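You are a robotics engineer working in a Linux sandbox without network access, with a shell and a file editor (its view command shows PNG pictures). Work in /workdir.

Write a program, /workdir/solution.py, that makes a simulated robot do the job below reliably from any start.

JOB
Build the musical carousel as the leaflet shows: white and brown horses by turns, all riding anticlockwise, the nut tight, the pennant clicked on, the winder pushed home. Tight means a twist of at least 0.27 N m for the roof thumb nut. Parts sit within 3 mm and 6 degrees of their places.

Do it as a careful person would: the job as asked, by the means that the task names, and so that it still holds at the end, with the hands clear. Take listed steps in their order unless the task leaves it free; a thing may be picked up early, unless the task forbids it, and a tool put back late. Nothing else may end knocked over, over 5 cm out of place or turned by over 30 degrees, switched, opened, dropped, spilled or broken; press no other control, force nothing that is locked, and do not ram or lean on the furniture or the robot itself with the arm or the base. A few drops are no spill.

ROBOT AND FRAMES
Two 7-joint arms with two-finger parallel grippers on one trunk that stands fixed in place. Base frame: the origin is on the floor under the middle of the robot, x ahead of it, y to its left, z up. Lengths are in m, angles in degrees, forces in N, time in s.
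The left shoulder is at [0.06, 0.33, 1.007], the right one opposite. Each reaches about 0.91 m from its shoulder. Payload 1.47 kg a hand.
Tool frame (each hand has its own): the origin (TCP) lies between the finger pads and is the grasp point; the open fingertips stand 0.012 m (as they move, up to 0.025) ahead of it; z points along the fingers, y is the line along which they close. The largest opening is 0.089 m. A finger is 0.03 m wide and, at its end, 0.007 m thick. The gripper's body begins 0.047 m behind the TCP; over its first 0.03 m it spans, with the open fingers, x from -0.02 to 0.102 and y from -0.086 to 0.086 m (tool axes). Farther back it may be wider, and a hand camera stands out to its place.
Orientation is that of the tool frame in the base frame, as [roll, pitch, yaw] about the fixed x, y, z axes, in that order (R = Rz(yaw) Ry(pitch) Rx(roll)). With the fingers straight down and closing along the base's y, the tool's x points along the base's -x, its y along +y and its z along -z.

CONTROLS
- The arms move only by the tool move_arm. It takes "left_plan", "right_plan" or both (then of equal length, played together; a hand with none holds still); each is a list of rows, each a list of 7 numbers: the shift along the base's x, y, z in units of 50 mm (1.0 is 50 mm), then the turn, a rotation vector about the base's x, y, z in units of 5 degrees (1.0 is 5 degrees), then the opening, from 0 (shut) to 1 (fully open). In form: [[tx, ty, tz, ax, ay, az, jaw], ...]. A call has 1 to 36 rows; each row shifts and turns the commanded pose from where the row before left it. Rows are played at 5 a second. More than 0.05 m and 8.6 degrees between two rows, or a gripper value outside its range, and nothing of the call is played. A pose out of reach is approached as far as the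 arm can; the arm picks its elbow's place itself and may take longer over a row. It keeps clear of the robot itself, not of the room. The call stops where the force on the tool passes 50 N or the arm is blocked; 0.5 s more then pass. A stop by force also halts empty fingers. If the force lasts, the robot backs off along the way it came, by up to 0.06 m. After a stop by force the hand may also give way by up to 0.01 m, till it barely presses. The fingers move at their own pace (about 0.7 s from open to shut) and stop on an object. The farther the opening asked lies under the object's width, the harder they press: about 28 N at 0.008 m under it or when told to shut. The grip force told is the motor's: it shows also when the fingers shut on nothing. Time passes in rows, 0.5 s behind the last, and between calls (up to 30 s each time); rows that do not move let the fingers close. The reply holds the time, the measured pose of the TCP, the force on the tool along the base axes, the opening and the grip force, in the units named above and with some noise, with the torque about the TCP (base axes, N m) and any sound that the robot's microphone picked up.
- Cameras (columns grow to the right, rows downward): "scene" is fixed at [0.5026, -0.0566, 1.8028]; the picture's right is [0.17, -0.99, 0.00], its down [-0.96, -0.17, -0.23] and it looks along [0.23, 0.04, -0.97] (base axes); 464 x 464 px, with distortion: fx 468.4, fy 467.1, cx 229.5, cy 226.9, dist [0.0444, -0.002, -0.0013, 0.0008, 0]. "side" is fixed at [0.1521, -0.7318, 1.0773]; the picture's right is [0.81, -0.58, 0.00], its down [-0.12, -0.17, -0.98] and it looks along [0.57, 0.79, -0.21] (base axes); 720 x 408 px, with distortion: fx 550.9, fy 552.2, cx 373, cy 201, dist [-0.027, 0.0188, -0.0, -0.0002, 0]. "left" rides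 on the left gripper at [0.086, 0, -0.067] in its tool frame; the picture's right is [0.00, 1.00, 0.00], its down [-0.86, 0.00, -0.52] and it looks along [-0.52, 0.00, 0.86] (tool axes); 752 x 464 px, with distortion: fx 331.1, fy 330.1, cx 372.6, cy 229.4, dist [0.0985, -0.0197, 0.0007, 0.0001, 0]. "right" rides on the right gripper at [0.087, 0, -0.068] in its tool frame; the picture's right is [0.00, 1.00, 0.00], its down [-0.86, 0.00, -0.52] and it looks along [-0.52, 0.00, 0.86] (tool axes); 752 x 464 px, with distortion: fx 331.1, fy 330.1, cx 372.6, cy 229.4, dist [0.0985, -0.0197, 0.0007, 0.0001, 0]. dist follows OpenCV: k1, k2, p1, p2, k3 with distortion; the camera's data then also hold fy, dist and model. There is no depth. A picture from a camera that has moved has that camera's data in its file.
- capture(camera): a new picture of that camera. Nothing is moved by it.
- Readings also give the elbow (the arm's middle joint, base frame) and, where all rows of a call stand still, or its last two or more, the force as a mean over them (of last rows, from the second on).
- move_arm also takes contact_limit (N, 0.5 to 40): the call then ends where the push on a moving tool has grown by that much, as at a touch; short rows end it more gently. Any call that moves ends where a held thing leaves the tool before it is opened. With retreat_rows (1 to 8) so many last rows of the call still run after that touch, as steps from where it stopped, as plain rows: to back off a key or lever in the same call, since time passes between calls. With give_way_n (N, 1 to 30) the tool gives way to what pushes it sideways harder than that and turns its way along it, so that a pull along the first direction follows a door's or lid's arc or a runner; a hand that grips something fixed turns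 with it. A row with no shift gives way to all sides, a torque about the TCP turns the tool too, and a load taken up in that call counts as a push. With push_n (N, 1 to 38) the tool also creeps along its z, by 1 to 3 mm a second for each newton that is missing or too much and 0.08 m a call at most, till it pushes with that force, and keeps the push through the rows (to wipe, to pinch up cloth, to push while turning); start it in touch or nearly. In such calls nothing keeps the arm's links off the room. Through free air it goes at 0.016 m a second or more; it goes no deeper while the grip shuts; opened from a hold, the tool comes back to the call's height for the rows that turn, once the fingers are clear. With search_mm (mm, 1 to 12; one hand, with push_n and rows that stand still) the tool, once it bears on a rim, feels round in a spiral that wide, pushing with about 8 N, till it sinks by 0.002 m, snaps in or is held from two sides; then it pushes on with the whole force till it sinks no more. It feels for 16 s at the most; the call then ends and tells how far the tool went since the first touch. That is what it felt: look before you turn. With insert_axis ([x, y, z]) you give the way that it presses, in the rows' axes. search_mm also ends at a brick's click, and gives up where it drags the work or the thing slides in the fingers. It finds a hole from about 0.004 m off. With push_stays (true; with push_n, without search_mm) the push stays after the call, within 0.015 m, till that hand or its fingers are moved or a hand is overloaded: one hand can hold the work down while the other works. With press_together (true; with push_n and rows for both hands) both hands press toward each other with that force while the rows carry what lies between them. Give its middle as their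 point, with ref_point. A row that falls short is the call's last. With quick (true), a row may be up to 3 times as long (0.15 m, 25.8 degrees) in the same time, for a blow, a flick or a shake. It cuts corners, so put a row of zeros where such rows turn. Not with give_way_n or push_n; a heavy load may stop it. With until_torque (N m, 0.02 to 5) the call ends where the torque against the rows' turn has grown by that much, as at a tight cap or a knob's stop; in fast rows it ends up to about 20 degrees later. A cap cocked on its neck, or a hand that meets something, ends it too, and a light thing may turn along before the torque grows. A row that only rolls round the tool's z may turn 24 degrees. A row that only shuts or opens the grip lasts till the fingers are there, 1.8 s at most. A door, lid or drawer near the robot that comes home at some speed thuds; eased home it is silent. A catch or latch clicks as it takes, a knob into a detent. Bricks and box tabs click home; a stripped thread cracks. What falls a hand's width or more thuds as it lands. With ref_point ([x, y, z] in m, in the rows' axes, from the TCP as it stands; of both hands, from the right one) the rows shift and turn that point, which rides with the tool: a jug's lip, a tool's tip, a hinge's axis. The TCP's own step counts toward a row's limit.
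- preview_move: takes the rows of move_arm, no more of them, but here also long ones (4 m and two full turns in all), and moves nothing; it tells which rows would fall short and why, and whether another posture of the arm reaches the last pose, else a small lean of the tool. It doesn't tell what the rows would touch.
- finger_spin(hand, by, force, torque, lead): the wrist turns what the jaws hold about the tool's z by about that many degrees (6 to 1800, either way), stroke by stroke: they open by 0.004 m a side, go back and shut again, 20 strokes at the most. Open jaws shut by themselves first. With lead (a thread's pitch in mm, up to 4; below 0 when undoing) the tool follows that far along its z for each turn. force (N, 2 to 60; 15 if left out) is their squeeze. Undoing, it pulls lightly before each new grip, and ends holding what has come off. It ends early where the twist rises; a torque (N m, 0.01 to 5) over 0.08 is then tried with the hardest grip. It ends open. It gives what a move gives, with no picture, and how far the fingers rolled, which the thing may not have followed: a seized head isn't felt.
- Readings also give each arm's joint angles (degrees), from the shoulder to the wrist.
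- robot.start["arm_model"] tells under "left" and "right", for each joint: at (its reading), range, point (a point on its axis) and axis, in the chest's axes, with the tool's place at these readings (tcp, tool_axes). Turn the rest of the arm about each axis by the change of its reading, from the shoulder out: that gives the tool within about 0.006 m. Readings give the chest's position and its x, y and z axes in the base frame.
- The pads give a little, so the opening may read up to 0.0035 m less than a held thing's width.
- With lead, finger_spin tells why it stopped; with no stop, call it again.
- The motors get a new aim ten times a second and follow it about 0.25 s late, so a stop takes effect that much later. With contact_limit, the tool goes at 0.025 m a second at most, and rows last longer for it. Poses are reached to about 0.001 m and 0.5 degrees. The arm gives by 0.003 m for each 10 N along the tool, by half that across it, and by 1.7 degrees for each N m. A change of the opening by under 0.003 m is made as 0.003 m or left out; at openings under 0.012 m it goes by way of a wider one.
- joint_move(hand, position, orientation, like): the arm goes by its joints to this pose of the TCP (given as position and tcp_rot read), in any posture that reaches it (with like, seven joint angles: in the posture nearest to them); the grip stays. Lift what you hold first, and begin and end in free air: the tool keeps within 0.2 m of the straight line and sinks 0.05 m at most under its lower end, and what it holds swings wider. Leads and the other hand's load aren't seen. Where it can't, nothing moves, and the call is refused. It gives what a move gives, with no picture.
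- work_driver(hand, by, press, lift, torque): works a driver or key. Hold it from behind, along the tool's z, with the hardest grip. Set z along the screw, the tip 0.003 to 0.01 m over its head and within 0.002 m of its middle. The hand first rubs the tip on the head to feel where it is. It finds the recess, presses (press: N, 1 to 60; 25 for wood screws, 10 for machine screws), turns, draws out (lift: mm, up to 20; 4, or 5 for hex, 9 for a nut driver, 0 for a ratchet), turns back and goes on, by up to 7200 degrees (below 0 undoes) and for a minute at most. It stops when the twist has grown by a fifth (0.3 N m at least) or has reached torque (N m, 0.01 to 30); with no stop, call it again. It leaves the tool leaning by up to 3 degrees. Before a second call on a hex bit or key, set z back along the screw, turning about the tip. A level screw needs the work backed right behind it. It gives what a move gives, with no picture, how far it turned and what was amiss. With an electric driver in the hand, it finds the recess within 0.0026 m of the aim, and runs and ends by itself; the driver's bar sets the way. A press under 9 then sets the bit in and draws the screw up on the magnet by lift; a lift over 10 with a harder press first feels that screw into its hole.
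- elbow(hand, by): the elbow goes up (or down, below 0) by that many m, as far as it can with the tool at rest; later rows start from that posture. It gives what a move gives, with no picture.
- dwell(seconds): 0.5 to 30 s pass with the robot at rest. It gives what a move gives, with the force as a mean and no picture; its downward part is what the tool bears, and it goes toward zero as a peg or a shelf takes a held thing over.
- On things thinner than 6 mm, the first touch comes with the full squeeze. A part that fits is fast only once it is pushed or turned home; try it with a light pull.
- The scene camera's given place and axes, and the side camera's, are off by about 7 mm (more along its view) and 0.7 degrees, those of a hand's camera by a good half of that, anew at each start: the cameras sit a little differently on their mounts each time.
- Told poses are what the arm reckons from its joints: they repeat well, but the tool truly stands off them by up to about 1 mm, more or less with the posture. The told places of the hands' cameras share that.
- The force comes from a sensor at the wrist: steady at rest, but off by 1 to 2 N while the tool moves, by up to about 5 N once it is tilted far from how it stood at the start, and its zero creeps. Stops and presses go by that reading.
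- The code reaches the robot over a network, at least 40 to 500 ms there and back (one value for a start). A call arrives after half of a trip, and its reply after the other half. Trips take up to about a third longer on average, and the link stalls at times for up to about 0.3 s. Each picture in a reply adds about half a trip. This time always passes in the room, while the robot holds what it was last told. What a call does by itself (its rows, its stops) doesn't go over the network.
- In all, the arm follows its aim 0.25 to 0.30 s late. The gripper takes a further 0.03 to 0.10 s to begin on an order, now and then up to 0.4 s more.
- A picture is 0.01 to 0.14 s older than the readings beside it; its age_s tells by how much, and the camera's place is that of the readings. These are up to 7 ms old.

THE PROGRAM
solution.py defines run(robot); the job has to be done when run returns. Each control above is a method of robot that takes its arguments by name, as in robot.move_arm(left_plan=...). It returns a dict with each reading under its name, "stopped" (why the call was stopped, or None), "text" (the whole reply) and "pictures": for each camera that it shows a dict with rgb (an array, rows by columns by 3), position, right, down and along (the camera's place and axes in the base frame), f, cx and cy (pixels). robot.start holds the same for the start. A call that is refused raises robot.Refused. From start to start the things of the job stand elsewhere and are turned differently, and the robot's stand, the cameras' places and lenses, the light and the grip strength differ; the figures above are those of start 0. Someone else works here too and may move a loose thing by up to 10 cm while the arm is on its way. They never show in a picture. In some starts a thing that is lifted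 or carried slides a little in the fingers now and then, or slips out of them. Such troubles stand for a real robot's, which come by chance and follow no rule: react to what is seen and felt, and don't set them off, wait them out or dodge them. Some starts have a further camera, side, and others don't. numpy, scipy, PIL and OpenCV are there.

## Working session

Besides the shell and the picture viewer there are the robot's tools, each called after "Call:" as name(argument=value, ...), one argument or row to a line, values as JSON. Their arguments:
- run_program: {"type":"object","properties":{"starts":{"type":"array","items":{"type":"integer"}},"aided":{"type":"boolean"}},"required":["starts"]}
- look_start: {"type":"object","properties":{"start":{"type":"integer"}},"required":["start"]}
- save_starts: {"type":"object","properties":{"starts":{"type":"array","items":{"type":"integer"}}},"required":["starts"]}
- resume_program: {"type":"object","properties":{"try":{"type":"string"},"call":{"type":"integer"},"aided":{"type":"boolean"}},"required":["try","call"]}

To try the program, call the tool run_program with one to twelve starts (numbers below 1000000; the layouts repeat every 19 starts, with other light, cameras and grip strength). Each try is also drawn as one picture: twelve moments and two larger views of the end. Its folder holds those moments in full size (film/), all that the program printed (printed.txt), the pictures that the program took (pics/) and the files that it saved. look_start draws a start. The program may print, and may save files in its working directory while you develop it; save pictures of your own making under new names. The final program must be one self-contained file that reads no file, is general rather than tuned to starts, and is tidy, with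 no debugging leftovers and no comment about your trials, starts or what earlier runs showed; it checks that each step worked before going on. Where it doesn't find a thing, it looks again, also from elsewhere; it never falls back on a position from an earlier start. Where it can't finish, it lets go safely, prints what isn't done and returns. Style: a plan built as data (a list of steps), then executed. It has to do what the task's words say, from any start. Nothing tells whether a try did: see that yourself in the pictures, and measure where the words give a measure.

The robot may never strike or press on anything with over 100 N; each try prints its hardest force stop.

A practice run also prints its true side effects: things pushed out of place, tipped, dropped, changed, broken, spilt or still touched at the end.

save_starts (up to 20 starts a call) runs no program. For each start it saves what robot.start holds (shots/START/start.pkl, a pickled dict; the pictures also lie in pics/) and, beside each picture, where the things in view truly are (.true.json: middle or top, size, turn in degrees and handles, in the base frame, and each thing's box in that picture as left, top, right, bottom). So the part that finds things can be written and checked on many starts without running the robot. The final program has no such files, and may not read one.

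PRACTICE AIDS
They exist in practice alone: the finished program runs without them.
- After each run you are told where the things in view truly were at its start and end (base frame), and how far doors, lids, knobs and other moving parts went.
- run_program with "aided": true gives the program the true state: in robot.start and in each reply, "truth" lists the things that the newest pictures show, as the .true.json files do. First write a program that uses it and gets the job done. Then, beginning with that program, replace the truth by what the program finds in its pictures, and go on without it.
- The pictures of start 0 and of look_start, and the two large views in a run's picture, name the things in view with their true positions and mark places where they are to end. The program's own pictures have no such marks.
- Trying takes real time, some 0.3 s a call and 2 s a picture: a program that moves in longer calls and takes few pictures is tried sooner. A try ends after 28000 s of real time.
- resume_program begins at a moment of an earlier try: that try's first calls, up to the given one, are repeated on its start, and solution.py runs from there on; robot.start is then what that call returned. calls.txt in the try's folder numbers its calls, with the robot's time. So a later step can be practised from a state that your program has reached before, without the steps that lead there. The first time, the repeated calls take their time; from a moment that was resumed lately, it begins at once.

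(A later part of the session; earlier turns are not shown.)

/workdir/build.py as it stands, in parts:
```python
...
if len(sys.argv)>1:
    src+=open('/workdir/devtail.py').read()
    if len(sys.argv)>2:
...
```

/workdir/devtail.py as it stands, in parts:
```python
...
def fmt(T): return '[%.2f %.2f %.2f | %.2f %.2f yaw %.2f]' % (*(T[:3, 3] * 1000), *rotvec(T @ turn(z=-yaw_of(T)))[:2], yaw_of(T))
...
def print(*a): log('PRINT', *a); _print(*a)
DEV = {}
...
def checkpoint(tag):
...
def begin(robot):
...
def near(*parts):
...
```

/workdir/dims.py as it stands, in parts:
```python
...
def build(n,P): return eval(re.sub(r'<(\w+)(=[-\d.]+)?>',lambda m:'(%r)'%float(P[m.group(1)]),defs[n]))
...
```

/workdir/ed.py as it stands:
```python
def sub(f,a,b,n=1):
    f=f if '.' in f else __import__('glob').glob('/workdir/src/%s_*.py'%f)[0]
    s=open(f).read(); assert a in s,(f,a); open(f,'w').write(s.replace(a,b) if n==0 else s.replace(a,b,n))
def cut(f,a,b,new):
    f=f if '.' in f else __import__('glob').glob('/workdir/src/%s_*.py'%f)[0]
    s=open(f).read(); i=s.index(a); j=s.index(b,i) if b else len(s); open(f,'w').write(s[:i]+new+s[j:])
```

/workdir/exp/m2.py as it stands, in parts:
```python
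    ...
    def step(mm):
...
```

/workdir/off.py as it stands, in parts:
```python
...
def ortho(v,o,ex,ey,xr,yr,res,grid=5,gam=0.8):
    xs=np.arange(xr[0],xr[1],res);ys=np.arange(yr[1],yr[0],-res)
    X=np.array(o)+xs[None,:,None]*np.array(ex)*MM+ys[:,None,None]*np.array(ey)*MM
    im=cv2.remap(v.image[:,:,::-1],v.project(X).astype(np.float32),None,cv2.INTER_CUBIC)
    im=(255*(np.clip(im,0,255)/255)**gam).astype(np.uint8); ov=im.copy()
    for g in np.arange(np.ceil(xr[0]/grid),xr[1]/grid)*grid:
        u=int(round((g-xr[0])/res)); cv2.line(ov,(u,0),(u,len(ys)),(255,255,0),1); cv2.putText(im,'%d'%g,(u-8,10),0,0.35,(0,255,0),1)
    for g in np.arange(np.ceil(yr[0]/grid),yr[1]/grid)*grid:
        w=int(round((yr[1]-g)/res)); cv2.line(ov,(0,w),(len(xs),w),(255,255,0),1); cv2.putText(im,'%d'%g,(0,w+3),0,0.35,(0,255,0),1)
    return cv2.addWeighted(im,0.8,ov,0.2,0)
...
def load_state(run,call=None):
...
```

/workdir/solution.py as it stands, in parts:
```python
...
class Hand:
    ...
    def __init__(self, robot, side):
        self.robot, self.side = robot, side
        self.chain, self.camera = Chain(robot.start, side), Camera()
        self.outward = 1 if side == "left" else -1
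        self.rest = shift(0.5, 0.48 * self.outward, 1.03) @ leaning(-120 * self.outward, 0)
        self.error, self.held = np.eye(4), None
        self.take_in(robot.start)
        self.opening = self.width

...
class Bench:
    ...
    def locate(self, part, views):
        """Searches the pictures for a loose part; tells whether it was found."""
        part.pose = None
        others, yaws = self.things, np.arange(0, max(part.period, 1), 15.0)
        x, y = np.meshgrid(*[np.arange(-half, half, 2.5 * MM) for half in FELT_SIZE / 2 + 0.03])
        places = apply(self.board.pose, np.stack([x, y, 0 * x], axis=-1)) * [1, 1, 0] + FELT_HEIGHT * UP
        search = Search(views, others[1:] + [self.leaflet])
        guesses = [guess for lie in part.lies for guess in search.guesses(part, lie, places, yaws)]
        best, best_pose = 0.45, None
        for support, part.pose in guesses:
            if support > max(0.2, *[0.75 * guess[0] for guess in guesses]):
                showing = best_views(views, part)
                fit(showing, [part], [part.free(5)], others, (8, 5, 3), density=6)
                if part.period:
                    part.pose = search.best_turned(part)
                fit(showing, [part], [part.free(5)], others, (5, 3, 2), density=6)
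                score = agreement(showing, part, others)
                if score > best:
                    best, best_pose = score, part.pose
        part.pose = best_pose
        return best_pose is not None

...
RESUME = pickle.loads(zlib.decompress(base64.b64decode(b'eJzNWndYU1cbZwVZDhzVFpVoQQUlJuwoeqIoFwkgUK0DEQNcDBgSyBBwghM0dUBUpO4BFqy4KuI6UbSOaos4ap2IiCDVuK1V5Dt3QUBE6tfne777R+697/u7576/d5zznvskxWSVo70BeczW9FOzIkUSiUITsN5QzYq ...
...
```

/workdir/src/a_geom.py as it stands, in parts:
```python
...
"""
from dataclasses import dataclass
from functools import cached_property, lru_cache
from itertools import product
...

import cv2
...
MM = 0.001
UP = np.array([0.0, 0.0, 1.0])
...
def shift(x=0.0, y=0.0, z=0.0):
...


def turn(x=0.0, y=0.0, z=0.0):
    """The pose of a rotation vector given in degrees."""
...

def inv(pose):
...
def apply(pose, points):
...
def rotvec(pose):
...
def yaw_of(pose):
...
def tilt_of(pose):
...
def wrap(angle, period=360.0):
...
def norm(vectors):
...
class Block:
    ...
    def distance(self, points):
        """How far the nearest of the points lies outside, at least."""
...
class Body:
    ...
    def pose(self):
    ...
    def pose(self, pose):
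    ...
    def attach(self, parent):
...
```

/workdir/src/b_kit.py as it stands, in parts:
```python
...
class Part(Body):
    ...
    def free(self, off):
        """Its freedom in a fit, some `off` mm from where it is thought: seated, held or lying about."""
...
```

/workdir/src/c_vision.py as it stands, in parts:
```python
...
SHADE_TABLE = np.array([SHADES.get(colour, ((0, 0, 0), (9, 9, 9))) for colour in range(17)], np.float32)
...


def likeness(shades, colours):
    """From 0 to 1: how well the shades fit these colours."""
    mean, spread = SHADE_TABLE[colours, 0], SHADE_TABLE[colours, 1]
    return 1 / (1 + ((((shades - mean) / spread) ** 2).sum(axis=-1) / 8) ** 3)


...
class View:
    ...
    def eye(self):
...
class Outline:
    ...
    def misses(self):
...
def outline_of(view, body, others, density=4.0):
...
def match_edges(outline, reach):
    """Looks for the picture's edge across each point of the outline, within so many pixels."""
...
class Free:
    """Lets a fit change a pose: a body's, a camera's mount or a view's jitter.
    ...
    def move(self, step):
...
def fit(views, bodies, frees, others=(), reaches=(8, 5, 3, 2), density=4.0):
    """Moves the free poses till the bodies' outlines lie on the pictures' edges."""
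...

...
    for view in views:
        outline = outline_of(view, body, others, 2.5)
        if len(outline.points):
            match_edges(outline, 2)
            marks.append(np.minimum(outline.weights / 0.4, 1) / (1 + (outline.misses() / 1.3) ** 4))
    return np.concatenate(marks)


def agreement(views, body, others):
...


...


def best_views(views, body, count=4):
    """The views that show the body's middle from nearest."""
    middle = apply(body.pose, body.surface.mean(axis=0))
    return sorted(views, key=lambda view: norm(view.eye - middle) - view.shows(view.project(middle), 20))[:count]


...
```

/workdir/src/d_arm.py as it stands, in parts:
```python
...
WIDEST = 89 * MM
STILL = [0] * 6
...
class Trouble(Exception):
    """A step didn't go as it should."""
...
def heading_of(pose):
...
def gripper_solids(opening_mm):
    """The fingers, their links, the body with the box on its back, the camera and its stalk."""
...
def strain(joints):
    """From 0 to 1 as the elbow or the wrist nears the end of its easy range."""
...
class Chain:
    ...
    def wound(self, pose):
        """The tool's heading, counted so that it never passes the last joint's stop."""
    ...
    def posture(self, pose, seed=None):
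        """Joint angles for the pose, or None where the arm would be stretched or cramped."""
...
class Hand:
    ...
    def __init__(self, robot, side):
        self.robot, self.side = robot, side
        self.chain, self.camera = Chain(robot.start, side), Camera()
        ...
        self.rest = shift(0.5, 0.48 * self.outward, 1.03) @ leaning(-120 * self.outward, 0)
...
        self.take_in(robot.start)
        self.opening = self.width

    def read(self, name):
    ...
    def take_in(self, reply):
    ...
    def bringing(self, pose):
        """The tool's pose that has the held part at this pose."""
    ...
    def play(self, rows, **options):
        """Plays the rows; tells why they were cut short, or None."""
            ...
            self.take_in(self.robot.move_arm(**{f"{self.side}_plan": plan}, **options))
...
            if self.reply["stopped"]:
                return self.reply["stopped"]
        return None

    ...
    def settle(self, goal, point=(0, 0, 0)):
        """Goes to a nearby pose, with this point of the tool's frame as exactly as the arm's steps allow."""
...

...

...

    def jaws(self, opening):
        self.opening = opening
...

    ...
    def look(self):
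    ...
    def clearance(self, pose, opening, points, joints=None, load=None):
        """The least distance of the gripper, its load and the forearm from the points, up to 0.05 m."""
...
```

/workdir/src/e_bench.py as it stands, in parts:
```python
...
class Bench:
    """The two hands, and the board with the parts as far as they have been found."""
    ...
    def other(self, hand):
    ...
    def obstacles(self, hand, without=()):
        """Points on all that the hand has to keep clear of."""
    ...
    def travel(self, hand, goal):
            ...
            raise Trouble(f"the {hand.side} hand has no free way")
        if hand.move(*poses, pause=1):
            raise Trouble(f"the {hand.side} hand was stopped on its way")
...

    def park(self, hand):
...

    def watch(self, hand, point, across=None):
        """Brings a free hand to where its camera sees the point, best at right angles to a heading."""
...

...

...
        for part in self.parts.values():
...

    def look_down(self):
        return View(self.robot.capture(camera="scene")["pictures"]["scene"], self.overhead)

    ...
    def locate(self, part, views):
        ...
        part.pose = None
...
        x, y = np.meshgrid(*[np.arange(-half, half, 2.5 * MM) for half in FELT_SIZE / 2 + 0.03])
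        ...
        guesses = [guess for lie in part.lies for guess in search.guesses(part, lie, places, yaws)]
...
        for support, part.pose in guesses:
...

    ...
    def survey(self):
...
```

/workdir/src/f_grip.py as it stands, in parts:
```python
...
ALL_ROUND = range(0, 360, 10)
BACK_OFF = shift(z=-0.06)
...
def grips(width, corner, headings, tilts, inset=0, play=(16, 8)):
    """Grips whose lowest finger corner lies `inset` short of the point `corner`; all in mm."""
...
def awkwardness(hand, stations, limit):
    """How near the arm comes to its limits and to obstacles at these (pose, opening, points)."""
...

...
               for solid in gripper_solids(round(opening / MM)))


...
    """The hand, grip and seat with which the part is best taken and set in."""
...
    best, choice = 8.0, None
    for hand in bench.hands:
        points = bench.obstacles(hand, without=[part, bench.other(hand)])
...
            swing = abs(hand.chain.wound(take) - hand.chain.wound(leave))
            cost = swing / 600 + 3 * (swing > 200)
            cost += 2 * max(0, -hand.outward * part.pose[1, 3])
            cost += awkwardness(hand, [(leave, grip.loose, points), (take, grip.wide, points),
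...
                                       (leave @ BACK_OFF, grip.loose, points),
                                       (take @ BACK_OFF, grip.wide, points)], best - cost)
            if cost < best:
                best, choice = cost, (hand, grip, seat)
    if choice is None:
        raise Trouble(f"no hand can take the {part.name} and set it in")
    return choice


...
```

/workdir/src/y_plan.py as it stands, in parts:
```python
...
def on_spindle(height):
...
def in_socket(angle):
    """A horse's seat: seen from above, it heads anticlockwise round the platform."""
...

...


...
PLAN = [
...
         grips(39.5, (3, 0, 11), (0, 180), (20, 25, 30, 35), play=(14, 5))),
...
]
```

View /workdir/v/a.png

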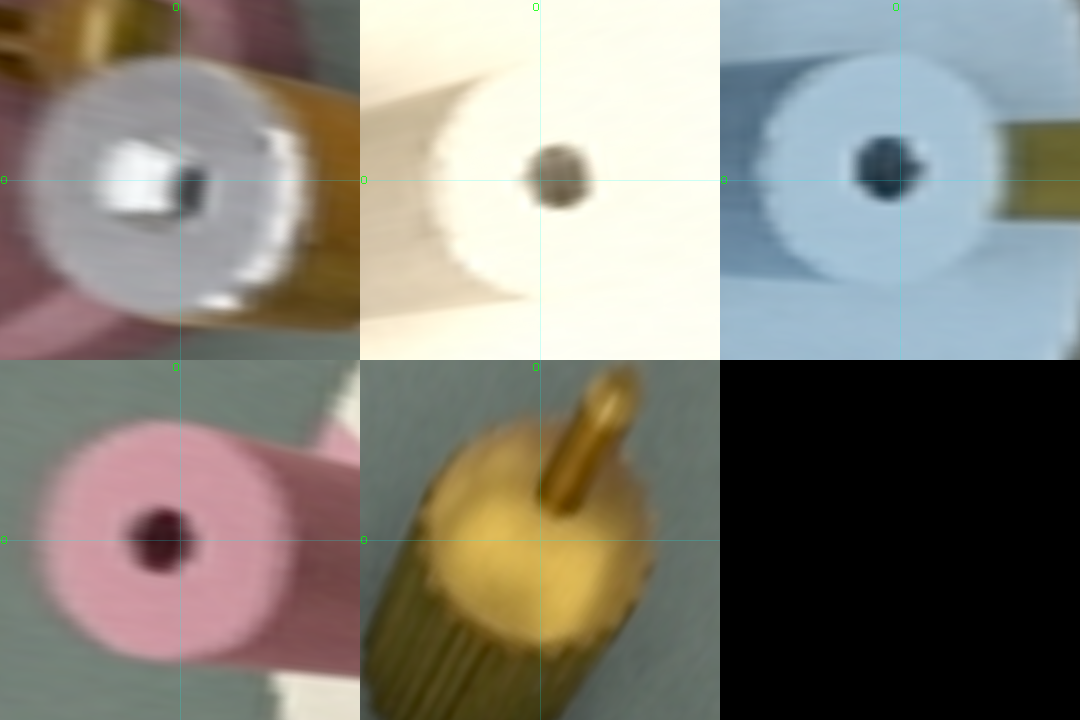

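```bash
cd /workdir
cat > src/g_steps.py <<'E'

# ---------------------------------------------------------------- the steps

SQUEEZE = 9 * MM
PITCH = 1 * MM
SNUG, TIGHT, AMPLE = 0.12, 0.27, 0.36


@dataclass
class Step:
    """An action on a part.  Its seat is a pose in the base's frame, entered for `depth` mm against `way`."""
    action: Callable
    part: str
    base: str
    seat: np.ndarray
    depth: float
    grips: list
    way: tuple = (0, 0, 1)

    def __str__(self):
        return f"{self.action.__name__.replace('_', ' ')} the {self.part}"

    def seats(self, part, base):
        """The seat, turned in the ways that make no difference to the part."""
        if not part.period:
            return [self.seat @ turn(z=yaw_of(part.pose) - yaw_of(base.pose) + yaw) for yaw in (0, -30, 30)]
        return [self.seat @ turn(z=yaw) for yaw in range(0, 360, part.period)]

    def before(self, seat, gap=6):
        """The part's pose `gap` mm short of where it begins to go in."""
        return seat @ shift(*np.array(self.way) * (self.depth + gap) * MM)


class Task:
    """One go at a step."""

    def __init__(self, bench, step):
        self.bench, self.step = bench, step
        self.part, self.base, self.drum = (bench.parts[name] for name in (step.part, step.base, "drum"))
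        self.hand, self.grip, self.seat = choose_grip(bench, step)
        self.watcher = bench.other(self.hand)
        log("STEP", step, self.hand.side, "heading %.0f tilt %.0f" % (heading_of(self.grip.tool), 180 - tilt_of(self.grip.tool)), fmt(self.grip.tool))

    @property
    def goal(self):
        return self.base.pose @ self.seat

    @property
    def way(self):
        return self.goal[:3, :3] @ self.step.way

    @property
    def to_go(self):
        return (self.part.pose[:3, 3] - self.goal[:3, 3]) @ self.way

    def advance(self, distance, **options):
        return self.hand.move(shift(*-self.way * distance) @ self.hand.pose, **options)

    # ------------------------------------------------------------ taking and leaving

    def grasp(self):
        """Looks at the part from near, and grips it."""
        bench, hand, part, grip = self.bench, self.hand, self.part, self.grip
        if not self.watcher.held:
            bench.park(self.watcher)
        hand.opening = max(grip.wide, 0.05)
        bench.travel(hand, part.pose @ grip.tool @ BACK_OFF)
        was = part.pose
        view = bench.look(hand, part, self.drum)
        log("TAKE", part.name, fmt(inv(was) @ part.pose), "err", fmt(inv(hand.told) @ hand.pose), scores(bench, [view])); near(part)
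        bench.expect_all_in_place([view])
        hand.opening = grip.wide
        hand.move(part.pose @ grip.tool @ shift(z=-0.035), pace=0.01)
        if not hand.feel(part.pose @ grip.tool):
            raise Trouble(f"the fingers met something beside the {part.name}")
        hand.settle(part.pose @ grip.tool)
        hand.jaws(grip.width - SQUEEZE)
        if not -4 * MM < hand.width - grip.width < 2.5 * MM:
            raise Trouble(f"the fingers didn't get hold of the {part.name}")
        hand.held, hand.gripped = part, hand.width

    def fetch(self):
        """Takes the part and brings it before its seat, where the other hand looks on."""
        hand, part = self.hand, self.part
        self.grasp()
        off = inv(hand.pose) @ part.pose @ self.grip.tool
        part.home, part.parent = part.pose, hand
        part.local = shift(off[0, 3], 0, off[2, 3]) @ turn(y=rotvec(off)[1]) @ inv(self.grip.tool)
        hand.move(shift(z=0.025) @ hand.pose, pace=0.008)
        hover = self.step.before(self.goal)
        self.bench.travel(hand, hand.bringing(hover))
        self.bench.watch(self.watcher, hover[:3, 3], heading_of(hand.pose))
        checkpoint("lined " + part.name)

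    def leave(self):
        """Lets go, backs off and checks in the pictures that the part sits in its place."""
        hand, part = self.hand, self.part
        hand.held, part.parent, part.local = None, self.base, self.seat
        hand.jaws(self.grip.loose)
        hand.move(hand.pose @ BACK_OFF, pace=0.015, pause=2)
        views = [self.bench.look(each, self.drum, self.base) for each in self.bench.hands]
        fit(views, [part], [Free(part, 2, (2, 2, 4 * bool(part.period)))], self.bench.things)
        off = inv(self.seat) @ part.local
        log("LEFT", part.name, fmt(off), scores(self.bench, views)); near(part, self.base)
        if (agreement(views, part, self.bench.things) < SEEN
                or norm(off[:3, 3]) > 2.5 * MM or norm(rotvec(off)) > 6):
            raise Trouble(f"the {part.name} doesn't sit in its place")

    # ------------------------------------------------------------ finding the way in

    def sight(self):
        """Finds the held part and its base in the pictures of both hands."""
        bench, part, base = self.bench, self.part, self.base
        was, base_was = part.local, base.pose
        views = [bench.look(each, self.drum) for each in (self.hand, self.watcher)]
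        frees = [part.free(2), base.free(0.3), Free(views[1], 0.3, 0)]
        fit(views, [part, base], frees, bench.things, (10, 6, 3, 2))
        log("SIGHT", fmt(inv(was) @ part.local), "base", fmt(inv(base_was) @ base.pose), [round(float(agreement([v], p, bench.things)), 2) for p in (part, base) for v in views]); near(part)

    def enter(self, depth=6.5 * MM):
        """Sets the part in by so much, aiming anew each time that it lands on the rim."""
        for _ in range(8):
            self.sight()
            self.hand.settle(self.hand.bringing(self.step.before(self.goal, 2.5)), self.part.local[:3, 3])
            self.advance(depth + 2.5 * MM, pace=0.0015, contact_limit=1.5, pause=1)
            log("PECK", fmt(inv(self.goal) @ self.part.pose))
            if self.step.depth * MM - self.to_go > 0.6 * depth:
                return
            self.advance(-7 * MM, pause=3)
        raise Trouble(f"the {self.part.name} doesn't find its way in")

    def lower(self):
        """Slides the part on till it touches its seat."""
        for _ in range(12):
            if self.to_go > 0.015:
                self.advance(min(self.to_go - 0.008, 0.06), pace=0.005, contact_limit=2.5, pause=2)
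                continue
            self.advance(self.to_go + 3 * MM, pace=0.002, contact_limit=2.5, pause=2)
            log("AT", fmt(inv(self.goal) @ self.part.pose))
            if self.to_go < 1.5 * MM:
                return
        raise Trouble(f"the {self.part.name} sticks short of its seat")

    def twist(self, angle, axis, **options):
        """Turns the hand clockwise about the upright through a point."""
        count = int(np.ceil(angle / 8))
        return self.hand.play([[0, 0, 0, 0, 0, -angle / count / 5]] * count + [STILL] * 3,
                              ref_point=(axis - self.hand.pose[:3, 3]).tolist(), **options)

    # ------------------------------------------------------------ the actions

    def set_in(self):
        self.fetch()
        self.enter()
        self.lower()
        self.leave()

    def mount(self):
        """Sets a horse in, and with it turns the platform back square with the drum."""
        self.fetch()
        self.enter()
        self.lower()
        askew = wrap(yaw_of(self.base.local), self.base.period)
        log("ASKEW", askew)
        if abs(askew) > 1.5:
            was, self.base.local = self.goal, self.base.local @ turn(z=-askew)
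            self.hand.move(self.goal @ inv(was) @ self.hand.pose, spin=1.5, pause=1)
        self.leave()

    def screw_on(self):
        """Runs the nut down, stroke by stroke, till it is snug."""
        hand, nut = self.hand, self.part
        self.fetch()
        self.enter(5 * MM)
        self.advance(4 * MM, pace=0.001, contact_limit=2, pause=1)
        axis = self.goal[:3, 3] + self.to_go * UP
        around = [turn(z=heading - heading_of(self.grip.tool)) @ self.grip.tool for heading in range(0, 360, 6)]
        stroke = easy_stroke(hand, [shift(*axis) @ pose for pose in around])
        stroke = [shift(*-axis) @ pose for pose in stroke]
        log("STROKE", axis * 1000, [round(heading_of(p)) for p in stroke]); checkpoint("on thread")
        for _ in range(45):
            start, angle = hand.pose, hand.chain.wound(hand.pose) - hand.chain.wound(shift(*axis) @ stroke[0])
            if angle > 30:
                snug = self.twist(angle, axis, push_n=5, insert_axis=[0, 0, -1], until_torque=SNUG)
                if snug and axis[2] < self.goal[2, 3] + 2.5 * MM:
                    break
                motion = hand.pose @ inv(start)
                if not snug:
                    axis[:2] += 0.7 * np.linalg.solve(np.eye(2) - motion[:2, :2], (apply(motion, axis) - axis)[:2])
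                axis[2] = max(axis[2] + PITCH * yaw_of(motion) / 360, self.goal[2, 3])
            hand.held, nut.parent = None, self.drum
            nut.pose = shift(*axis)
            hand.jaws(self.grip.loose)
            hand.move(shift(z=3 * MM) @ hand.pose, pause=1)
            hand.move(*[pose for pose in (shift(*axis) @ pose for pose in stroke)
                        if hand.chain.wound(pose) > hand.chain.wound(hand.pose)], pause=1)
            hand.move(shift(*axis) @ stroke[-1], pause=1)
            hand.jaws(0)
        else:
            raise Trouble("the nut doesn't come snug")
        hand.held, nut.parent, nut.local = None, self.drum, self.seat
        log("SNUG", axis * 1000, fmt(self.drum.pose))
        hand.jaws(self.grip.loose)
        hand.move(shift(z=5 * MM) @ hand.pose, pause=1)
        self.leave()

    def tighten(self):
        """Twists the nut tight, while the other hand holds the drum by its winder."""
        hand, bench = self.hand, self.bench
        steady = Task(bench, HOLD_WINDER)
        steady.grasp()
        self.grasp()
        hand.held = None
        axis, peak = self.goal[:3, 3], 0
        for _ in range(4):
            hand.jaws(self.grip.wide)
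            hand.settle(self.part.pose @ self.grip.tool)
            idle = np.mean([hand.torque_about(axis) for _ in range(4)])
            hand.jaws(0)
            twists = []
            while len(twists) < 16 and peak < AMPLE:
                self.twist(3, axis)
                twists.append(np.mean([hand.torque_about(axis) for _ in range(2)]) - idle)
                peak = max(peak, min(twists[-2:]))
            log("TWISTS", np.array(twists), hand.read("grip_force"))
            if peak > TIGHT + 0.02:
                break
        self.leave()
        steady.advance(3 * MM, pace=0.001, contact_limit=2.5, pause=1)
        steady.leave()
        if peak < TIGHT:
            raise Trouble(f"the fingers slip on the nut at {peak:.2f} N m")

    def click_on(self):
        hand = self.hand
        self.fetch()
        self.sight()
        hand.settle(hand.bringing(self.step.before(self.goal, 2.5)), self.part.local[:3, 3]); checkpoint("settled")
        self.advance(0.014, pace=0.001, contact_limit=2, pause=1)
        log("AT", fmt(inv(self.goal) @ self.part.pose)); self.bench.look(self.watcher); near(self.part); checkpoint("on")
        for force in (5, 10, 15, 20, 25, 30):
            hand.play([STILL] * 10, push_n=force, insert_axis=[0, 0, -1])
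            log("AT", force, fmt(inv(self.goal) @ self.part.pose)); self.bench.look(self.watcher); near(self.part)
            if "click" in hand.reply["text"]:
                break
        self.leave()
E
cat > src/z_run.py <<'E'

def carry_out(bench, step):
    """Does a step; after a mishap it takes stock and begins the step anew."""
    for tries_left in range(3, -1, -1):
        try:
            return step.action(Task(bench, step))
        except Trouble as trouble:
            if not tries_left:
                raise
            print(f"Once more, since {trouble}.")
            checkpoint("trouble")
            if DEV.get("strict", 1): raise
            bench.stand_back()
            bench.review()


def run(robot):
    bench, to_do = Bench(robot), list(PLAN)
    try:
        bench.survey()
        while to_do:
            carry_out(bench, to_do[0])
            to_do.pop(0)
        print("The carousel is built.")
    except (Trouble, robot.Refused) as trouble:
        print(f"Stopped, since {trouble}.  Not done: {', '.join(map(str, to_do))}.")
    bench.stand_back()
E
python - <<'E'
from ed import *
sub('a','from itertools import product\n','from itertools import product\nfrom typing import Callable\n')
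sub('c','def likeness(','SEEN, GONE = 0.45, 0.3\n\n\ndef likeness(')
sub('c','np.float32)\n\n\nSEEN','np.float32)\nSEEN')
cut('c','def agreement(','def best_views','''def edge_marks(views, body, others):
    """From 0 to 1 for each point of the body's outline: whether the pictures show it where it should be."""
    marks = [np.zeros(0)]
    for view in views:
        outline = outline_of(view, body, others, 2.5)
        if len(outline.points):
            match_edges(outline, 2)
            marks.append(np.minimum(outline.weights / 0.4, 1) / (1 + (outline.misses() / 1.3) ** 4))
    return np.concatenate(marks)


def agreement(views, body, others):
    """From 0 to 1: how surely the pictures show the body."""
    marks = edge_marks(views, body, others)
    return marks.sum() / (len(marks) + 3)


def has_gone(views, body, others):
    """Whether the pictures show the body's place well, but not the body."""
    marks = edge_marks(views, body, others)
    return (marks.sum() + 15) / (len(marks) + 15) < GONE


''')
sub('d','''        self.error, self.held = np.eye(4), None
''','''        self.error, self.held, self.gripped = np.eye(4), None, 0.0
''')
sub('d','''            if self.reply["stopped"]:
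''','''            if self.held and self.width < self.gripped - 5 * MM:
                part, self.held = self.held, None
                part.attach(None if part.parent is self else part.parent)
                raise Trouble(f"the {part.name} slipped out of the fingers")
            if self.reply["stopped"]:
''')
sub('d','''    def jaws(self''','''    def feel(self, goal):
        """Goes slowly to a nearby pose; tells whether nothing stood in the way."""
        return any(not self.move(goal, pace=0.005, contact_limit=4) or norm((goal - self.pose)[:3, 3]) < 1.5 * MM
                   for _ in range(2))

    def torque_about(self, point):
        """The torque on the tool at rest, about the upright through the point."""
        self.take_in(self.robot.dwell(seconds=0.5))
        return (self.read("ft_torque") + np.cross(self.pose[:3, 3] - point, self.read("mean force")))[2]

    def jaws(self''')
cut('f','def choose_grip',None,'''def fits(grip, part):
    """Whether the fingers touch the part nowhere but where they grip it."""
    points = apply(inv(grip.tool), part.surface)
    return all(solid.distance(points) > 0 for opening in (grip.width + 2.5 * MM, grip.loose, grip.wide)
               for solid in gripper_solids(round(opening / MM)))


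def choose_grip(bench, step):
    """The hand, grip and seat with which the part is best taken and set in."""
    part, base = bench.parts[step.part], bench.parts[step.base]
    possible = [grip for grip in step.grips if fits(grip, part)]
    best, choice = 8.0, None
    for hand in bench.hands:
        points = bench.obstacles(hand, without=[part, bench.other(hand)])
        for grip, seat in product(possible, step.seats(part, base)):
            take, leave = part.pose @ grip.tool, base.pose @ seat @ grip.tool
            swing = abs(hand.chain.wound(take) - hand.chain.wound(leave))
            cost = swing / 600 + 3 * (swing > 200)
            cost += 2 * max(0, -hand.outward * part.pose[1, 3])
            cost += awkwardness(hand, [(leave, grip.loose, points), (take, grip.wide, points),
                                       (step.before(base.pose @ seat) @ grip.tool, grip.width, points),
                                       (leave @ BACK_OFF, grip.loose, points),
                                       (take @ BACK_OFF, grip.wide, points)], best - cost)
            if cost < best:
                best, choice = cost, (hand, grip, seat)
    if choice is None:
        raise Trouble(f"no hand can take the {part.name} and set it in")
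    return choice


def easy_stroke(hand, poses, count=17):
    """So many of the poses in a row, going anticlockwise, that strain the arm least."""
    poses = sorted(poses, key=hand.chain.wound)
    postures = [hand.chain.posture(pose) for pose in poses]
    strains = np.array([2 if joints is None else strain(joints) for joints in postures])
    first = np.convolve(strains ** 8, np.ones(count), "valid").argmin()
    return [pose for pose, value in list(zip(poses, strains))[first:first + count] if value < 1]
''')
sub('e','''        if hand.move(*poses, pause=1):
            raise Trouble(f"the {hand.side} hand was stopped on its way")
''','''        if hand.move(*poses, pause=1):
            raise Trouble(f"the {hand.side} hand was stopped on its way")
        if norm((goal - hand.pose)[:3, 3]) > 8 * MM or norm(rotvec(goal @ inv(hand.pose))) > 4:
            raise Trouble(f"the {hand.side} hand fell short of its aim")
''')
sub('e','''    def look_down(self):''','''    def expect_all_in_place(self, views):
        for part in self.parts.values():
            if not part.parent and has_gone(views, part, self.things):
                raise Trouble(f"the {part.name} isn't where it was")

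    def look_down(self):''')
sub('e','best, best_pose = 0.45, None','best, best_pose = SEEN, None')
sub('e','''        others, yaws = self.things, np.arange(0, max(part.period, 1), 15.0)''','''        others, yaws = self.things, yaw_of(self.board.pose) + np.arange(0, max(part.period, 1), 15.0)''')
cut('y','BY_KNOB =',None,'''def by_hub(height, tilts, inset=0):
    return grips(23.5, (0, 0, height), range(0, 360, 30), tilts, inset)


BY_KNOB = [grip for tilt, inset in ((20, 8), (30, 4), (40, 0))
           for grip in grips(11.8, (0, 0, 68), ALL_ROUND, (tilt, -tilt), inset)]
BY_WINGS = grips(28, (24, 0, -11), [180], [25]) + grips(28, (21.5, 0, -11), [180], [35])
HOLD_WINDER = Step(Task.grasp, "winder", "drum", shift(72 * MM, 0, 24 * MM), 0, BY_WINGS, way=(1, 0, 0))
PLAN = [
    Step(Task.set_in, "movement", "drum", shift(30 * MM, 0, 12 * MM), 7,
         grips(39.5, (3, 0, 11), (0, 180), (20, 25, 30, 35), play=(14, 5))),
    Step(Task.set_in, "winder", "drum", shift(72 * MM, 0, 24 * MM), 19.5, BY_WINGS, way=(1, 0, 0)),
    Step(Task.set_in, "cover", "drum", *on_spindle(40), by_hub(5.7, [40])),
    Step(Task.set_in, "platform", "drum", *on_spindle(55), by_hub(6.5, [40])),
    Step(Task.mount, "first brown horse", "platform", *in_socket(90), BY_KNOB),
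    Step(Task.mount, "first white horse", "platform", *in_socket(180), BY_KNOB),
    Step(Task.mount, "second white horse", "platform", *in_socket(0), BY_KNOB),
    Step(Task.mount, "second brown horse", "platform", *in_socket(270), BY_KNOB),
    Step(Task.set_in, "column", "drum", *on_spindle(73),
         grips(25.5, (0, 0, 68), range(0, 360, 30), (30, 35, 40), inset=1)),
    Step(Task.set_in, "roof", "drum", *on_spindle(159), by_hub(27, (30, 40), inset=1)),
    Step(Task.screw_on, "nut", "drum", *on_spindle(200), by_hub(2, [-25], inset=6)),
    Step(Task.tighten, "nut", "drum", shift(z=200 * MM), 0, by_hub(-2, [-60], inset=-10)),
    Step(Task.click_on, "pennant", "drum", shift(z=216 * MM), 8, grips(12.8, (0, 0, 3), ALL_ROUND, (25, 35), inset=2)),
]
''')
E
cat >> devtail.py <<'E'
def scores(b, views):
    out = []
    for p in b.parts.values():
        m = edge_marks(views, p, b.things) if p.pose is not None else []
        if len(m) > 5: out.append('%s %d/%d' % (''.join(w[0] for w in p.name.split()[:-1]) + p.name.split()[-1][:3], 100 * m.mean(), len(m)))
    return ' '.join(out)
E
cat > t9.py <<'E'
from off import *
log=print
b=load_state('6.0')
for n,p in b.parts.items():
    if not p.period: p.pose=shift(*p.pose[:3,3])@turn(z=yaw_of(b.board.pose))
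for st in PLAN+[HOLD_WINDER]:
    t0=time.time(); p=b.parts[st.part]; print(sum(fits(g,p) for g in st.grips),len(st.grips),end=' ')
    try: t=Task(b,st)
    except Trouble as e: print(e); p.parent,p.local=b.parts[st.base],st.seat; continue
    p.parent,p.local=t.base,t.seat; print('    %.1fs'%(time.time()-t0),fmt(t.seat),heading_of(t.goal@t.grip.tool))
    if st.part=='nut':
      for h in b.hands:
        axis=t.goal[:3,3]; pts=b.obstacles(h,without=[p,b.other(h)])
        P=[shift(*axis)@turn(z=hd-heading_of(t.grip.tool))@t.grip.tool for hd in range(0,360,6)]
        print(h.side,[(round(heading_of(q))%360,round(float(strain(h.chain.posture(q))),2)) for q in P if h.chain.posture(q) is not None][::2], [round(heading_of(q))%360 for q in easy_stroke(h,P)])
E
python t9.py
```

```text
Traceback (most recent call last):
  File "/workdir/t9.py", line 5, in <module>
    if not p.period: p.pose=shift(*p.pose[:3,3])@turn(z=yaw_of(b.board.pose))
                                   ~~~~~~^^^^^^
TypeError: 'NoneType' object is not subscriptable
```

```bash
cd /workdir && ls runs/008*/state* runs/007*/state*; sed -i "s/load_state('6.0')/load_state(7,int(sorted(glob.glob(rdir(7)+'\/state*'))[0][-8:-4]))/" t9.py; python t9.py
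```

```text
runs/007_start0/state0025.pkl
runs/007_start0/state0033.pkl
runs/007_start0/state0040.pkl
runs/007_start0/state0046.pkl
runs/008_start0/state0025.pkl
runs/008_start0/state0032.pkl
runs/008_start0/state0039.pkl
runs/008_start0/state0044.pkl
8 8 Traceback (most recent call last):
  File "/workdir/t9.py", line 8, in <module>
    try: t=Task(b,st)
           ~~~~^^^^^^
  File "/workdir/src/g_steps.py", line 42, in __init__
    log("STEP", step, self.hand.side, "heading %.0f tilt %.0f" % (heading_of(self.grip.tool), 180 - tilt_of(self.grip.tool)), fmt(self.grip.tool))
    ^^^
NameError: name 'log' is not defined
```

```bash
cd /workdir && cat >> off.py <<'E'
log=print
def near(*a): pass
def checkpoint(*a): pass
_d=open('/workdir/devtail.py').read(); exec(_d[_d.index('def scores('):])
E
python t9.py
```

```text
8 8 STEP set in the movement right heading 180 tilt 25 [-0.48 0.00 39.04 | -0.00 -155.00 yaw 180.00]
    0.1s [30.00 0.00 12.00 | 0.00 0.00 yaw 0.00] 89.11388377187075
2 2 STEP set in the winder right heading 180 tilt 25 [20.87 0.00 17.79 | -0.00 -155.00 yaw 180.00]
    0.0s [72.00 0.00 24.00 | 0.00 0.00 yaw 0.00] 89.11388377187075
12 12 STEP set in the cover left heading 150 tilt 40 [3.93 -2.27 34.44 | -70.00 -121.24 yaw 150.00]
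    0.3s [0.00 0.00 40.00 | 0.00 0.00 yaw -30.09] 29.025841121298246
12 12 STEP set in the platform left heading 90 tilt 40 [-0.00 -4.53 35.24 | -140.00 0.00 yaw 90.00]
    0.3s [0.00 0.00 55.00 | 0.00 0.00 yaw -90.00] -90.88611622812925
108 216 STEP mount the first brown horse right heading -150 tilt 20 [-2.10 -1.21 96.54 | -80.00 138.56 yaw -150.00]
    0.9s [0.00 45.00 4.00 | 0.00 0.00 yaw 180.00] -150.88611622812928
108 216 STEP mount the first white horse right heading 0 tilt 40 [-4.52 0.00 96.73 | 0.00 140.00 yaw 0.00]
    0.9s [-45.00 0.00 4.00 | 0.00 0.00 yaw -90.00] 89.11388377187073
108 216 STEP mount the second white horse right heading 40 tilt 40 [-3.46 -2.91 96.73 | -89.99 107.25 yaw 40.00]
    1.1s [45.00 0.00 4.00 | 0.00 0.00 yaw 90.00] -50.886116228129254
108 216 STEP mount the second brown horse right heading -30 tilt 40 [3.92 -2.26 96.73 | -70.00 -121.24 yaw -30.00]
    0.9s [-0.00 -45.00 4.00 | 0.00 0.00 yaw -0.00] 149.1138837718707
36 36 STEP set in the column right heading 180 tilt 40 [5.50 -0.00 96.69 | -0.00 -140.00 yaw 180.00]
    0.9s [0.00 0.00 73.00 | 0.00 0.00 yaw -0.09] 89.02584112129823
24 24 STEP set in the roof right heading -150 tilt 40 [4.79 2.77 55.74 | 70.00 -121.24 yaw -150.00]
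    1.1s [0.00 0.00 159.00 | 0.00 0.00 yaw -60.00] 59.113883771870775
12 12 STEP screw on the nut left heading 180 tilt 25 [-2.94 0.00 30.93 | 0.00 155.00 yaw 180.00]
    0.3s [0.00 0.00 200.00 | 0.00 0.00 yaw 29.91] 119.02584112129823
left [(90, 0.87), (102, 0.65), (114, 0.5), (126, 0.56), (138, 0.63), (150, 0.66), (162, 0.64), (174, 0.59), (186, 0.49), (198, 0.59), (210, 0.78)] [102, 108, 114, 120, 126, 132, 138, 144, 150, 156, 162, 168, 174, 180, 186, 192, 198]
right [(138, 0.9), (150, 0.65), (162, 0.5), (174, 0.53), (186, 0.62), (198, 0.67), (210, 0.68), (222, 0.64), (234, 0.57), (246, 0.46), (258, 0.58), (270, 0.78)] [156, 162, 168, 174, 180, 186, 192, 198, 204, 210, 216, 222, 228, 234, 240, 246, 252]
12 12 STEP tighten the nut right heading -30 tilt 60 [3.54 -2.05 23.46 | -60.00 -103.92 yaw -30.00]
    0.3s [0.00 0.00 200.00 | 0.00 0.00 yaw 29.91] -90.97415887870179
left [(78, 0.83), (90, 0.64), (102, 0.64), (114, 0.74), (126, 0.96), (186, 0.81), (198, 0.64), (210, 0.64), (222, 0.67)] [78, 84, 90, 96, 102, 108, 114, 120, 126]
right [(132, 0.74), (144, 0.65), (156, 0.65), (168, 0.73), (180, 0.95), (240, 0.82), (252, 0.65), (264, 0.65), (276, 0.64)] [234, 240, 246, 252, 258, 264, 270, 276, 282]
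20 72 STEP click on the pennant right heading 180 tilt 35 [4.02 -0.00 32.03 | -0.00 -145.00 yaw 180.00]
    0.2s [0.00 0.00 216.00 | 0.00 0.00 yaw 0.00] 89.11388377187075
2 2 STEP grasp the winder right heading 180 tilt 35 [23.42 -0.00 17.90 | -0.00 -145.00 yaw 180.00]
    0.0s [72.00 0.00 24.00 | 0.00 0.00 yaw 0.00] 89.11388377187075
```

```bash
cd /workdir && python - <<'E'
from ed import *
sub('f','def choose_grip(bench, step):','def choose_grip(bench, step, hands):')
sub('f','''    best, choice = 8.0, None
    for hand in bench.hands:''','''    best, choice = 11.0, None
    for hand in hands:''')
sub('f','cost = swing / 600 + 3 * (swing > 200)','cost = swing / 600 + 2 * (swing > 15) + 3 * (swing > 200)')
cut('f','def easy_stroke',None,'''def easy_stroke(hand, place, grip, angle):
    """The grip turned anticlockwise round a place, in steps of 6 degrees, over the arc that strains the arm least."""
    poses = sorted((turn(z=yaw) @ grip.tool for yaw in range(0, 360, 6)),
                   key=lambda pose: hand.chain.wound(place @ pose))
    postures = [hand.chain.posture(place @ pose) for pose in poses]
    strains = np.array([1.5 if joints is None else strain(joints) for joints in postures])
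    count = angle // 6 + 1
    first = np.convolve(strains ** 8, np.ones(count), "valid").argmin()
    if strains.min() > 1:
        raise Trouble(f"the {hand.side} hand doesn't reach the nut")
    return [poses[index] for index in range(first, first + count) if strains[index] < 1]
''')
cut('g','        self.hand, self.grip, self.seat = choose_grip','    @property','''        self.hand = self.watcher = self.grip = self.seat = self.home = None

''')
sub('g','''    def grasp(self):''','''    def choose(self, *hands):
        self.hand, self.grip, self.seat = choose_grip(self.bench, self.step, hands)
        self.watcher = self.bench.other(self.hand)
        log("STEP", self.step, self.hand.side, "heading %.0f tilt %.0f" % (heading_of(self.grip.tool), 180 - tilt_of(self.grip.tool)), fmt(self.grip.tool))

    def grasp(self):''')
sub('g','''        hand, part = self.hand, self.part
        self.grasp()
        off =''','''        self.choose(*self.bench.hands)
        self.grasp()
        hand, part = self.hand, self.part
        off =''')
sub('g','part.home, part.parent = part.pose, hand','self.home, part.parent = part.pose, hand')
sub('g','''    # ------------------------------------------------------------ finding the way in
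''','''    def give_up(self):
        """Sets a part that is still held down where it came from, unless it is in its seat already."""
        hand, part = self.hand, self.part
        if hand and part.parent is hand:
            if norm((self.goal - part.pose)[:3, 3]) > (self.step.depth - 3) * MM:
                hand.move(shift(*self.way * 0.01) @ hand.pose, pace=0.005, contact_limit=5)
                self.bench.travel(hand, hand.bringing(shift(z=0.02) @ self.home))
                hand.feel(hand.bringing(self.home))
            part.attach(None)

    # ------------------------------------------------------------ finding the way in
''')
cut('g','    def screw_on','    def click_on','''    def screw_on(self):
        """Runs the nut down, stroke by stroke, till it is snug."""
        self.fetch()
        self.enter(5 * MM)
        self.advance(4 * MM, pace=0.001, contact_limit=2, pause=1)
        hand, nut, seated = self.hand, self.part, self.goal[2, 3]
        place = shift(z=self.to_go) @ self.goal
        axis, stroke = place[:3, 3], easy_stroke(hand, place, self.grip, 96)
        hand.held, nut.parent, nut.local = None, self.drum, self.seat
        log("STROKE", axis * 1000, [round(heading_of(place @ p)) for p in stroke]); checkpoint("on thread")
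        for _ in range(45):
            hand.jaws(self.grip.loose)
            hand.move(shift(z=3 * MM) @ hand.pose, pause=1)
            hand.circle(axis, place @ stroke[-1])
            hand.jaws(0)
            start = hand.pose
            if self.twist(6 * len(stroke) - 6, axis, push_n=5, insert_axis=[0, 0, -1], until_torque=SNUG):
                if axis[2] < seated + 2.5 * MM:
                    break
                continue
            # The hand gives way to the nut, so the stroke's fixed point is the spindle's true place.
            motion = hand.pose @ inv(start)
            axis[:2] += 0.7 * np.linalg.solve(np.eye(2) - motion[:2, :2], (apply(motion, axis) - axis)[:2])
            axis[2] = max(axis[2] + PITCH * yaw_of(motion) / 360, seated)
        else:
            raise Trouble("the nut doesn't come snug")
        log("SNUG", axis * 1000, fmt(self.drum.pose))
        hand.jaws(self.grip.loose)
        hand.move(shift(z=5 * MM) @ hand.pose, pause=1)
        self.leave()

    def tighten(self):
        """Twists the nut tight, while the other hand holds the drum by its winder."""
        steady, nut, peak = Task(self.bench, HOLD_WINDER), self.part, 0
        steady.choose(*self.bench.hands)
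        self.choose(steady.watcher)
        hand = self.hand
        self.grip = replace(self.grip, tool=easy_stroke(hand, nut.pose, self.grip, 42)[-1])
        steady.grasp()
        self.grasp()
        hand.held, axis = None, nut.pose[:3, 3]
        for _ in range(4):
            hand.jaws(self.grip.wide)
            hand.circle(axis, nut.pose @ self.grip.tool)
            idle = np.mean([hand.torque_about(axis) for _ in range(4)])
            hand.jaws(0)
            twists = [0]
            while len(twists) <= 14 and peak < AMPLE:
                self.twist(3, axis)
                twists.append(np.mean([hand.torque_about(axis) for _ in range(2)]) - idle)
                peak = max(peak, np.mean(twists[-2:]))
            log("TWISTS", np.array(twists), hand.read("grip_force"))
            if peak > TIGHT + 0.02:
                break
        self.leave()
        steady.advance(3 * MM, pace=0.001, contact_limit=2.5, pause=1)
        steady.leave()
        if peak < TIGHT:
            raise Trouble(f"the fingers slip on the nut at {peak:.2f} N m")

''')
sub('g','''        hand = self.hand
        self.fetch()
        self.sight()
''','''        self.fetch()
        hand = self.hand
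        self.sight()
''')
sub('a','import dataclass\n','import dataclass, replace\n')
sub('a','from dataclasses','from contextlib import suppress\nfrom dataclasses')
sub('d','''    def feel(self''','''    def circle(self, point, goal):
        """Goes round the upright through the point to a pose."""
        angle = self.chain.wound(self.pose) - self.chain.wound(goal)
        yaws = np.linspace(angle, 0, 2 + int(abs(angle) / 7.5))[1:]
        self.move(*[shift(*point) @ turn(z=yaw) @ shift(*-point) @ goal for yaw in yaws], pause=1)
        self.move(goal, pause=1)

    def feel(self''')
sub('e','''    def watch(self''','''    def stand_back(self):
        """Opens the hands a little, draws them back from whatever they are at, and parks them."""
        for hand in self.hands:
            hand.held = None
            hand.jaws(min(hand.width + 8 * MM, WIDEST))
            if hand.clearance(hand.pose, hand.opening, self.obstacles(hand)) < 0.01:
                hand.move(hand.pose @ BACK_OFF, pace=0.005, contact_limit=8)
        for hand in self.hands * 2:
            with suppress(Trouble):
                self.park(hand)

    def watch(self''')
sub('z','''            to_do.pop(0)
''','''            to_do.pop(0); bench.left = len(to_do); checkpoint("done")
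''')
sub('z','''        bench.survey()
''','''        bench.survey(); bench.left = len(to_do); checkpoint("surveyed")
''')
E
cat > exp/full.py <<'E'
_run = run
@guarded
def run(robot):
    spy = begin(robot)
    if RESUME:
        Bench.survey = lambda self: None
        PLAN[:] = PLAN[len(PLAN) - RESUME['bench']['left']:]
    _run(spy); log('END cpu %.0f' % time.process_time())
E
python build.py full
```

```text
1696 lines
```

Call:
run_program(
  starts=[0,1],
  aided=true,
)

```text
start 0: the program ran to its end; ended at 164 s after 88 calls; force stops 0; side effects: none; picture: runs/026_start0/film.png
truly, at the start (base frame, m): carousel drum middle [0.704, -0.012, 0.854], turned -91.0 degrees; music movement middle [0.582, 0.157, 0.762], turned -91.0 degrees; drum cover middle [0.779, 0.268, 0.756], turned -91.0 degrees; carousel platform middle [0.62, 0.274, 0.758], turned -91.0 degrees; white carousel horse middle [0.573, -0.146, 0.797], turned -91.0 degrees; brown carousel horse middle [0.572, -0.236, 0.797], turned -91.0 degrees; white carousel horse middle [0.57, -0.326, 0.797], turned -91.0 degrees; brown carousel horse middle [0.637, -0.192, 0.797], turned -91.0 degrees; mirror column middle [0.634, -0.295, 0.792], turned -91.0 degrees; carousel roof middle [0.759, -0.287, 0.769], turned -91.0 degrees; carousel winder middle [0.657, 0.155, 0.764], turned -91.0 degrees; roof thumb nut middle [0.576, 0.082, 0.761], turned -91.0 degrees; carousel pennant middle [0.573, -0.055, 0.768], turned -91.0 degrees; carousel project board middle [0.704, -0.011, 0.751], turned -91.0 degrees
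truly, at the end (base frame, m): carousel drum middle [0.704, -0.012, 0.854], turned -91.0 degrees; music movement middle [0.703, -0.037, 0.778], turned -92.0 degrees; drum cover middle [0.779, 0.268, 0.756], turned -91.0 degrees; carousel platform middle [0.62, 0.274, 0.758], turned -91.0 degrees; white carousel horse middle [0.573, -0.146, 0.797], turned -91.0 degrees; brown carousel horse middle [0.572, -0.236, 0.797], turned -91.0 degrees; white carousel horse middle [0.57, -0.326, 0.797], turned -91.0 degrees; brown carousel horse middle [0.637, -0.192, 0.797], turned -91.0 degrees; mirror column middle [0.634, -0.295, 0.792], turned -91.0 degrees; carousel roof middle [0.759, -0.287, 0.769], turned -91.0 degrees; carousel winder middle [0.657, 0.155, 0.764], turned -91.0 degrees; roof thumb nut middle [0.576, 0.082, 0.761], turned -91.0 degrees; carousel pennant middle [0.573, -0.055, 0.768], turned -91.0 degrees
Once more, since the movement doesn't find its way in.
Stopped, since the movement doesn't find its way in.  Not done: set in the movement, set in the winder, set in the cover, set in the platform, mount the first brown horse, mount the first white horse, mount the second white horse, mount the second brown horse, set in the column, set in the roof, screw on the nut, tighten the nut, click on the pennant.

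start 1: the program ran to its end; ended at 97 s after 30 calls; force stops 0; side effects: none; picture: runs/026_start1/film.png
truly, at the start (base frame, m): carousel drum middle [0.707, 0.003, 0.854], turned -90.0 degrees; music movement middle [0.582, 0.17, 0.762], turned -90.0 degrees; drum cover middle [0.777, 0.284, 0.756], turned -90.0 degrees; carousel platform middle [0.617, 0.288, 0.758], turned -90.0 degrees; white carousel horse middle [0.578, -0.133, 0.797], turned -90.0 degrees; brown carousel horse middle [0.578, -0.223, 0.797], turned -90.0 degrees; white carousel horse middle [0.578, -0.313, 0.797], turned -90.0 degrees; brown carousel horse middle [0.643, -0.178, 0.797], turned -90.0 degrees; mirror column middle [0.641, -0.281, 0.792], turned -90.0 degrees; carousel roof middle [0.766, -0.271, 0.769], turned -90.0 degrees; carousel winder middle [0.657, 0.169, 0.764], turned -90.0 degrees; roof thumb nut middle [0.577, 0.095, 0.761], turned -90.0 degrees; carousel pennant middle [0.577, -0.042, 0.768], turned -90.0 degrees
truly, at the end (base frame, m): carousel drum middle [0.707, 0.003, 0.854], turned -90.0 degrees; music movement middle [0.623, 0.187, 0.762], turned -90.0 degrees; drum cover middle [0.777, 0.284, 0.756], turned -90.0 degrees; carousel platform middle [0.617, 0.288, 0.758], turned -90.0 degrees; white carousel horse middle [0.578, -0.133, 0.797], turned -90.0 degrees; brown carousel horse middle [0.578, -0.223, 0.797], turned -90.0 degrees; white carousel horse middle [0.578, -0.313, 0.797], turned -90.0 degrees; brown carousel horse middle [0.643, -0.178, 0.797], turned -90.0 degrees; mirror column middle [0.641, -0.281, 0.792], turned -90.0 degrees; carousel roof middle [0.766, -0.271, 0.769], turned -90.0 degrees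; carousel winder middle [0.657, 0.169, 0.764], turned -90.0 degrees; roof thumb nut middle [0.577, 0.095, 0.761], turned -90.0 degrees; carousel pennant middle [0.577, -0.042, 0.768], turned -90.0 degrees
Once more, since the movement isn't where it was.
Stopped, since the movement isn't where it was.  Not done: set in the movement, set in the winder, set in the cover, set in the platform, mount the first brown horse, mount the first white horse, mount the second white horse, mount the second brown horse, set in the column, set in the roof, screw on the nut, tighten the nut, click on the pennant.
```

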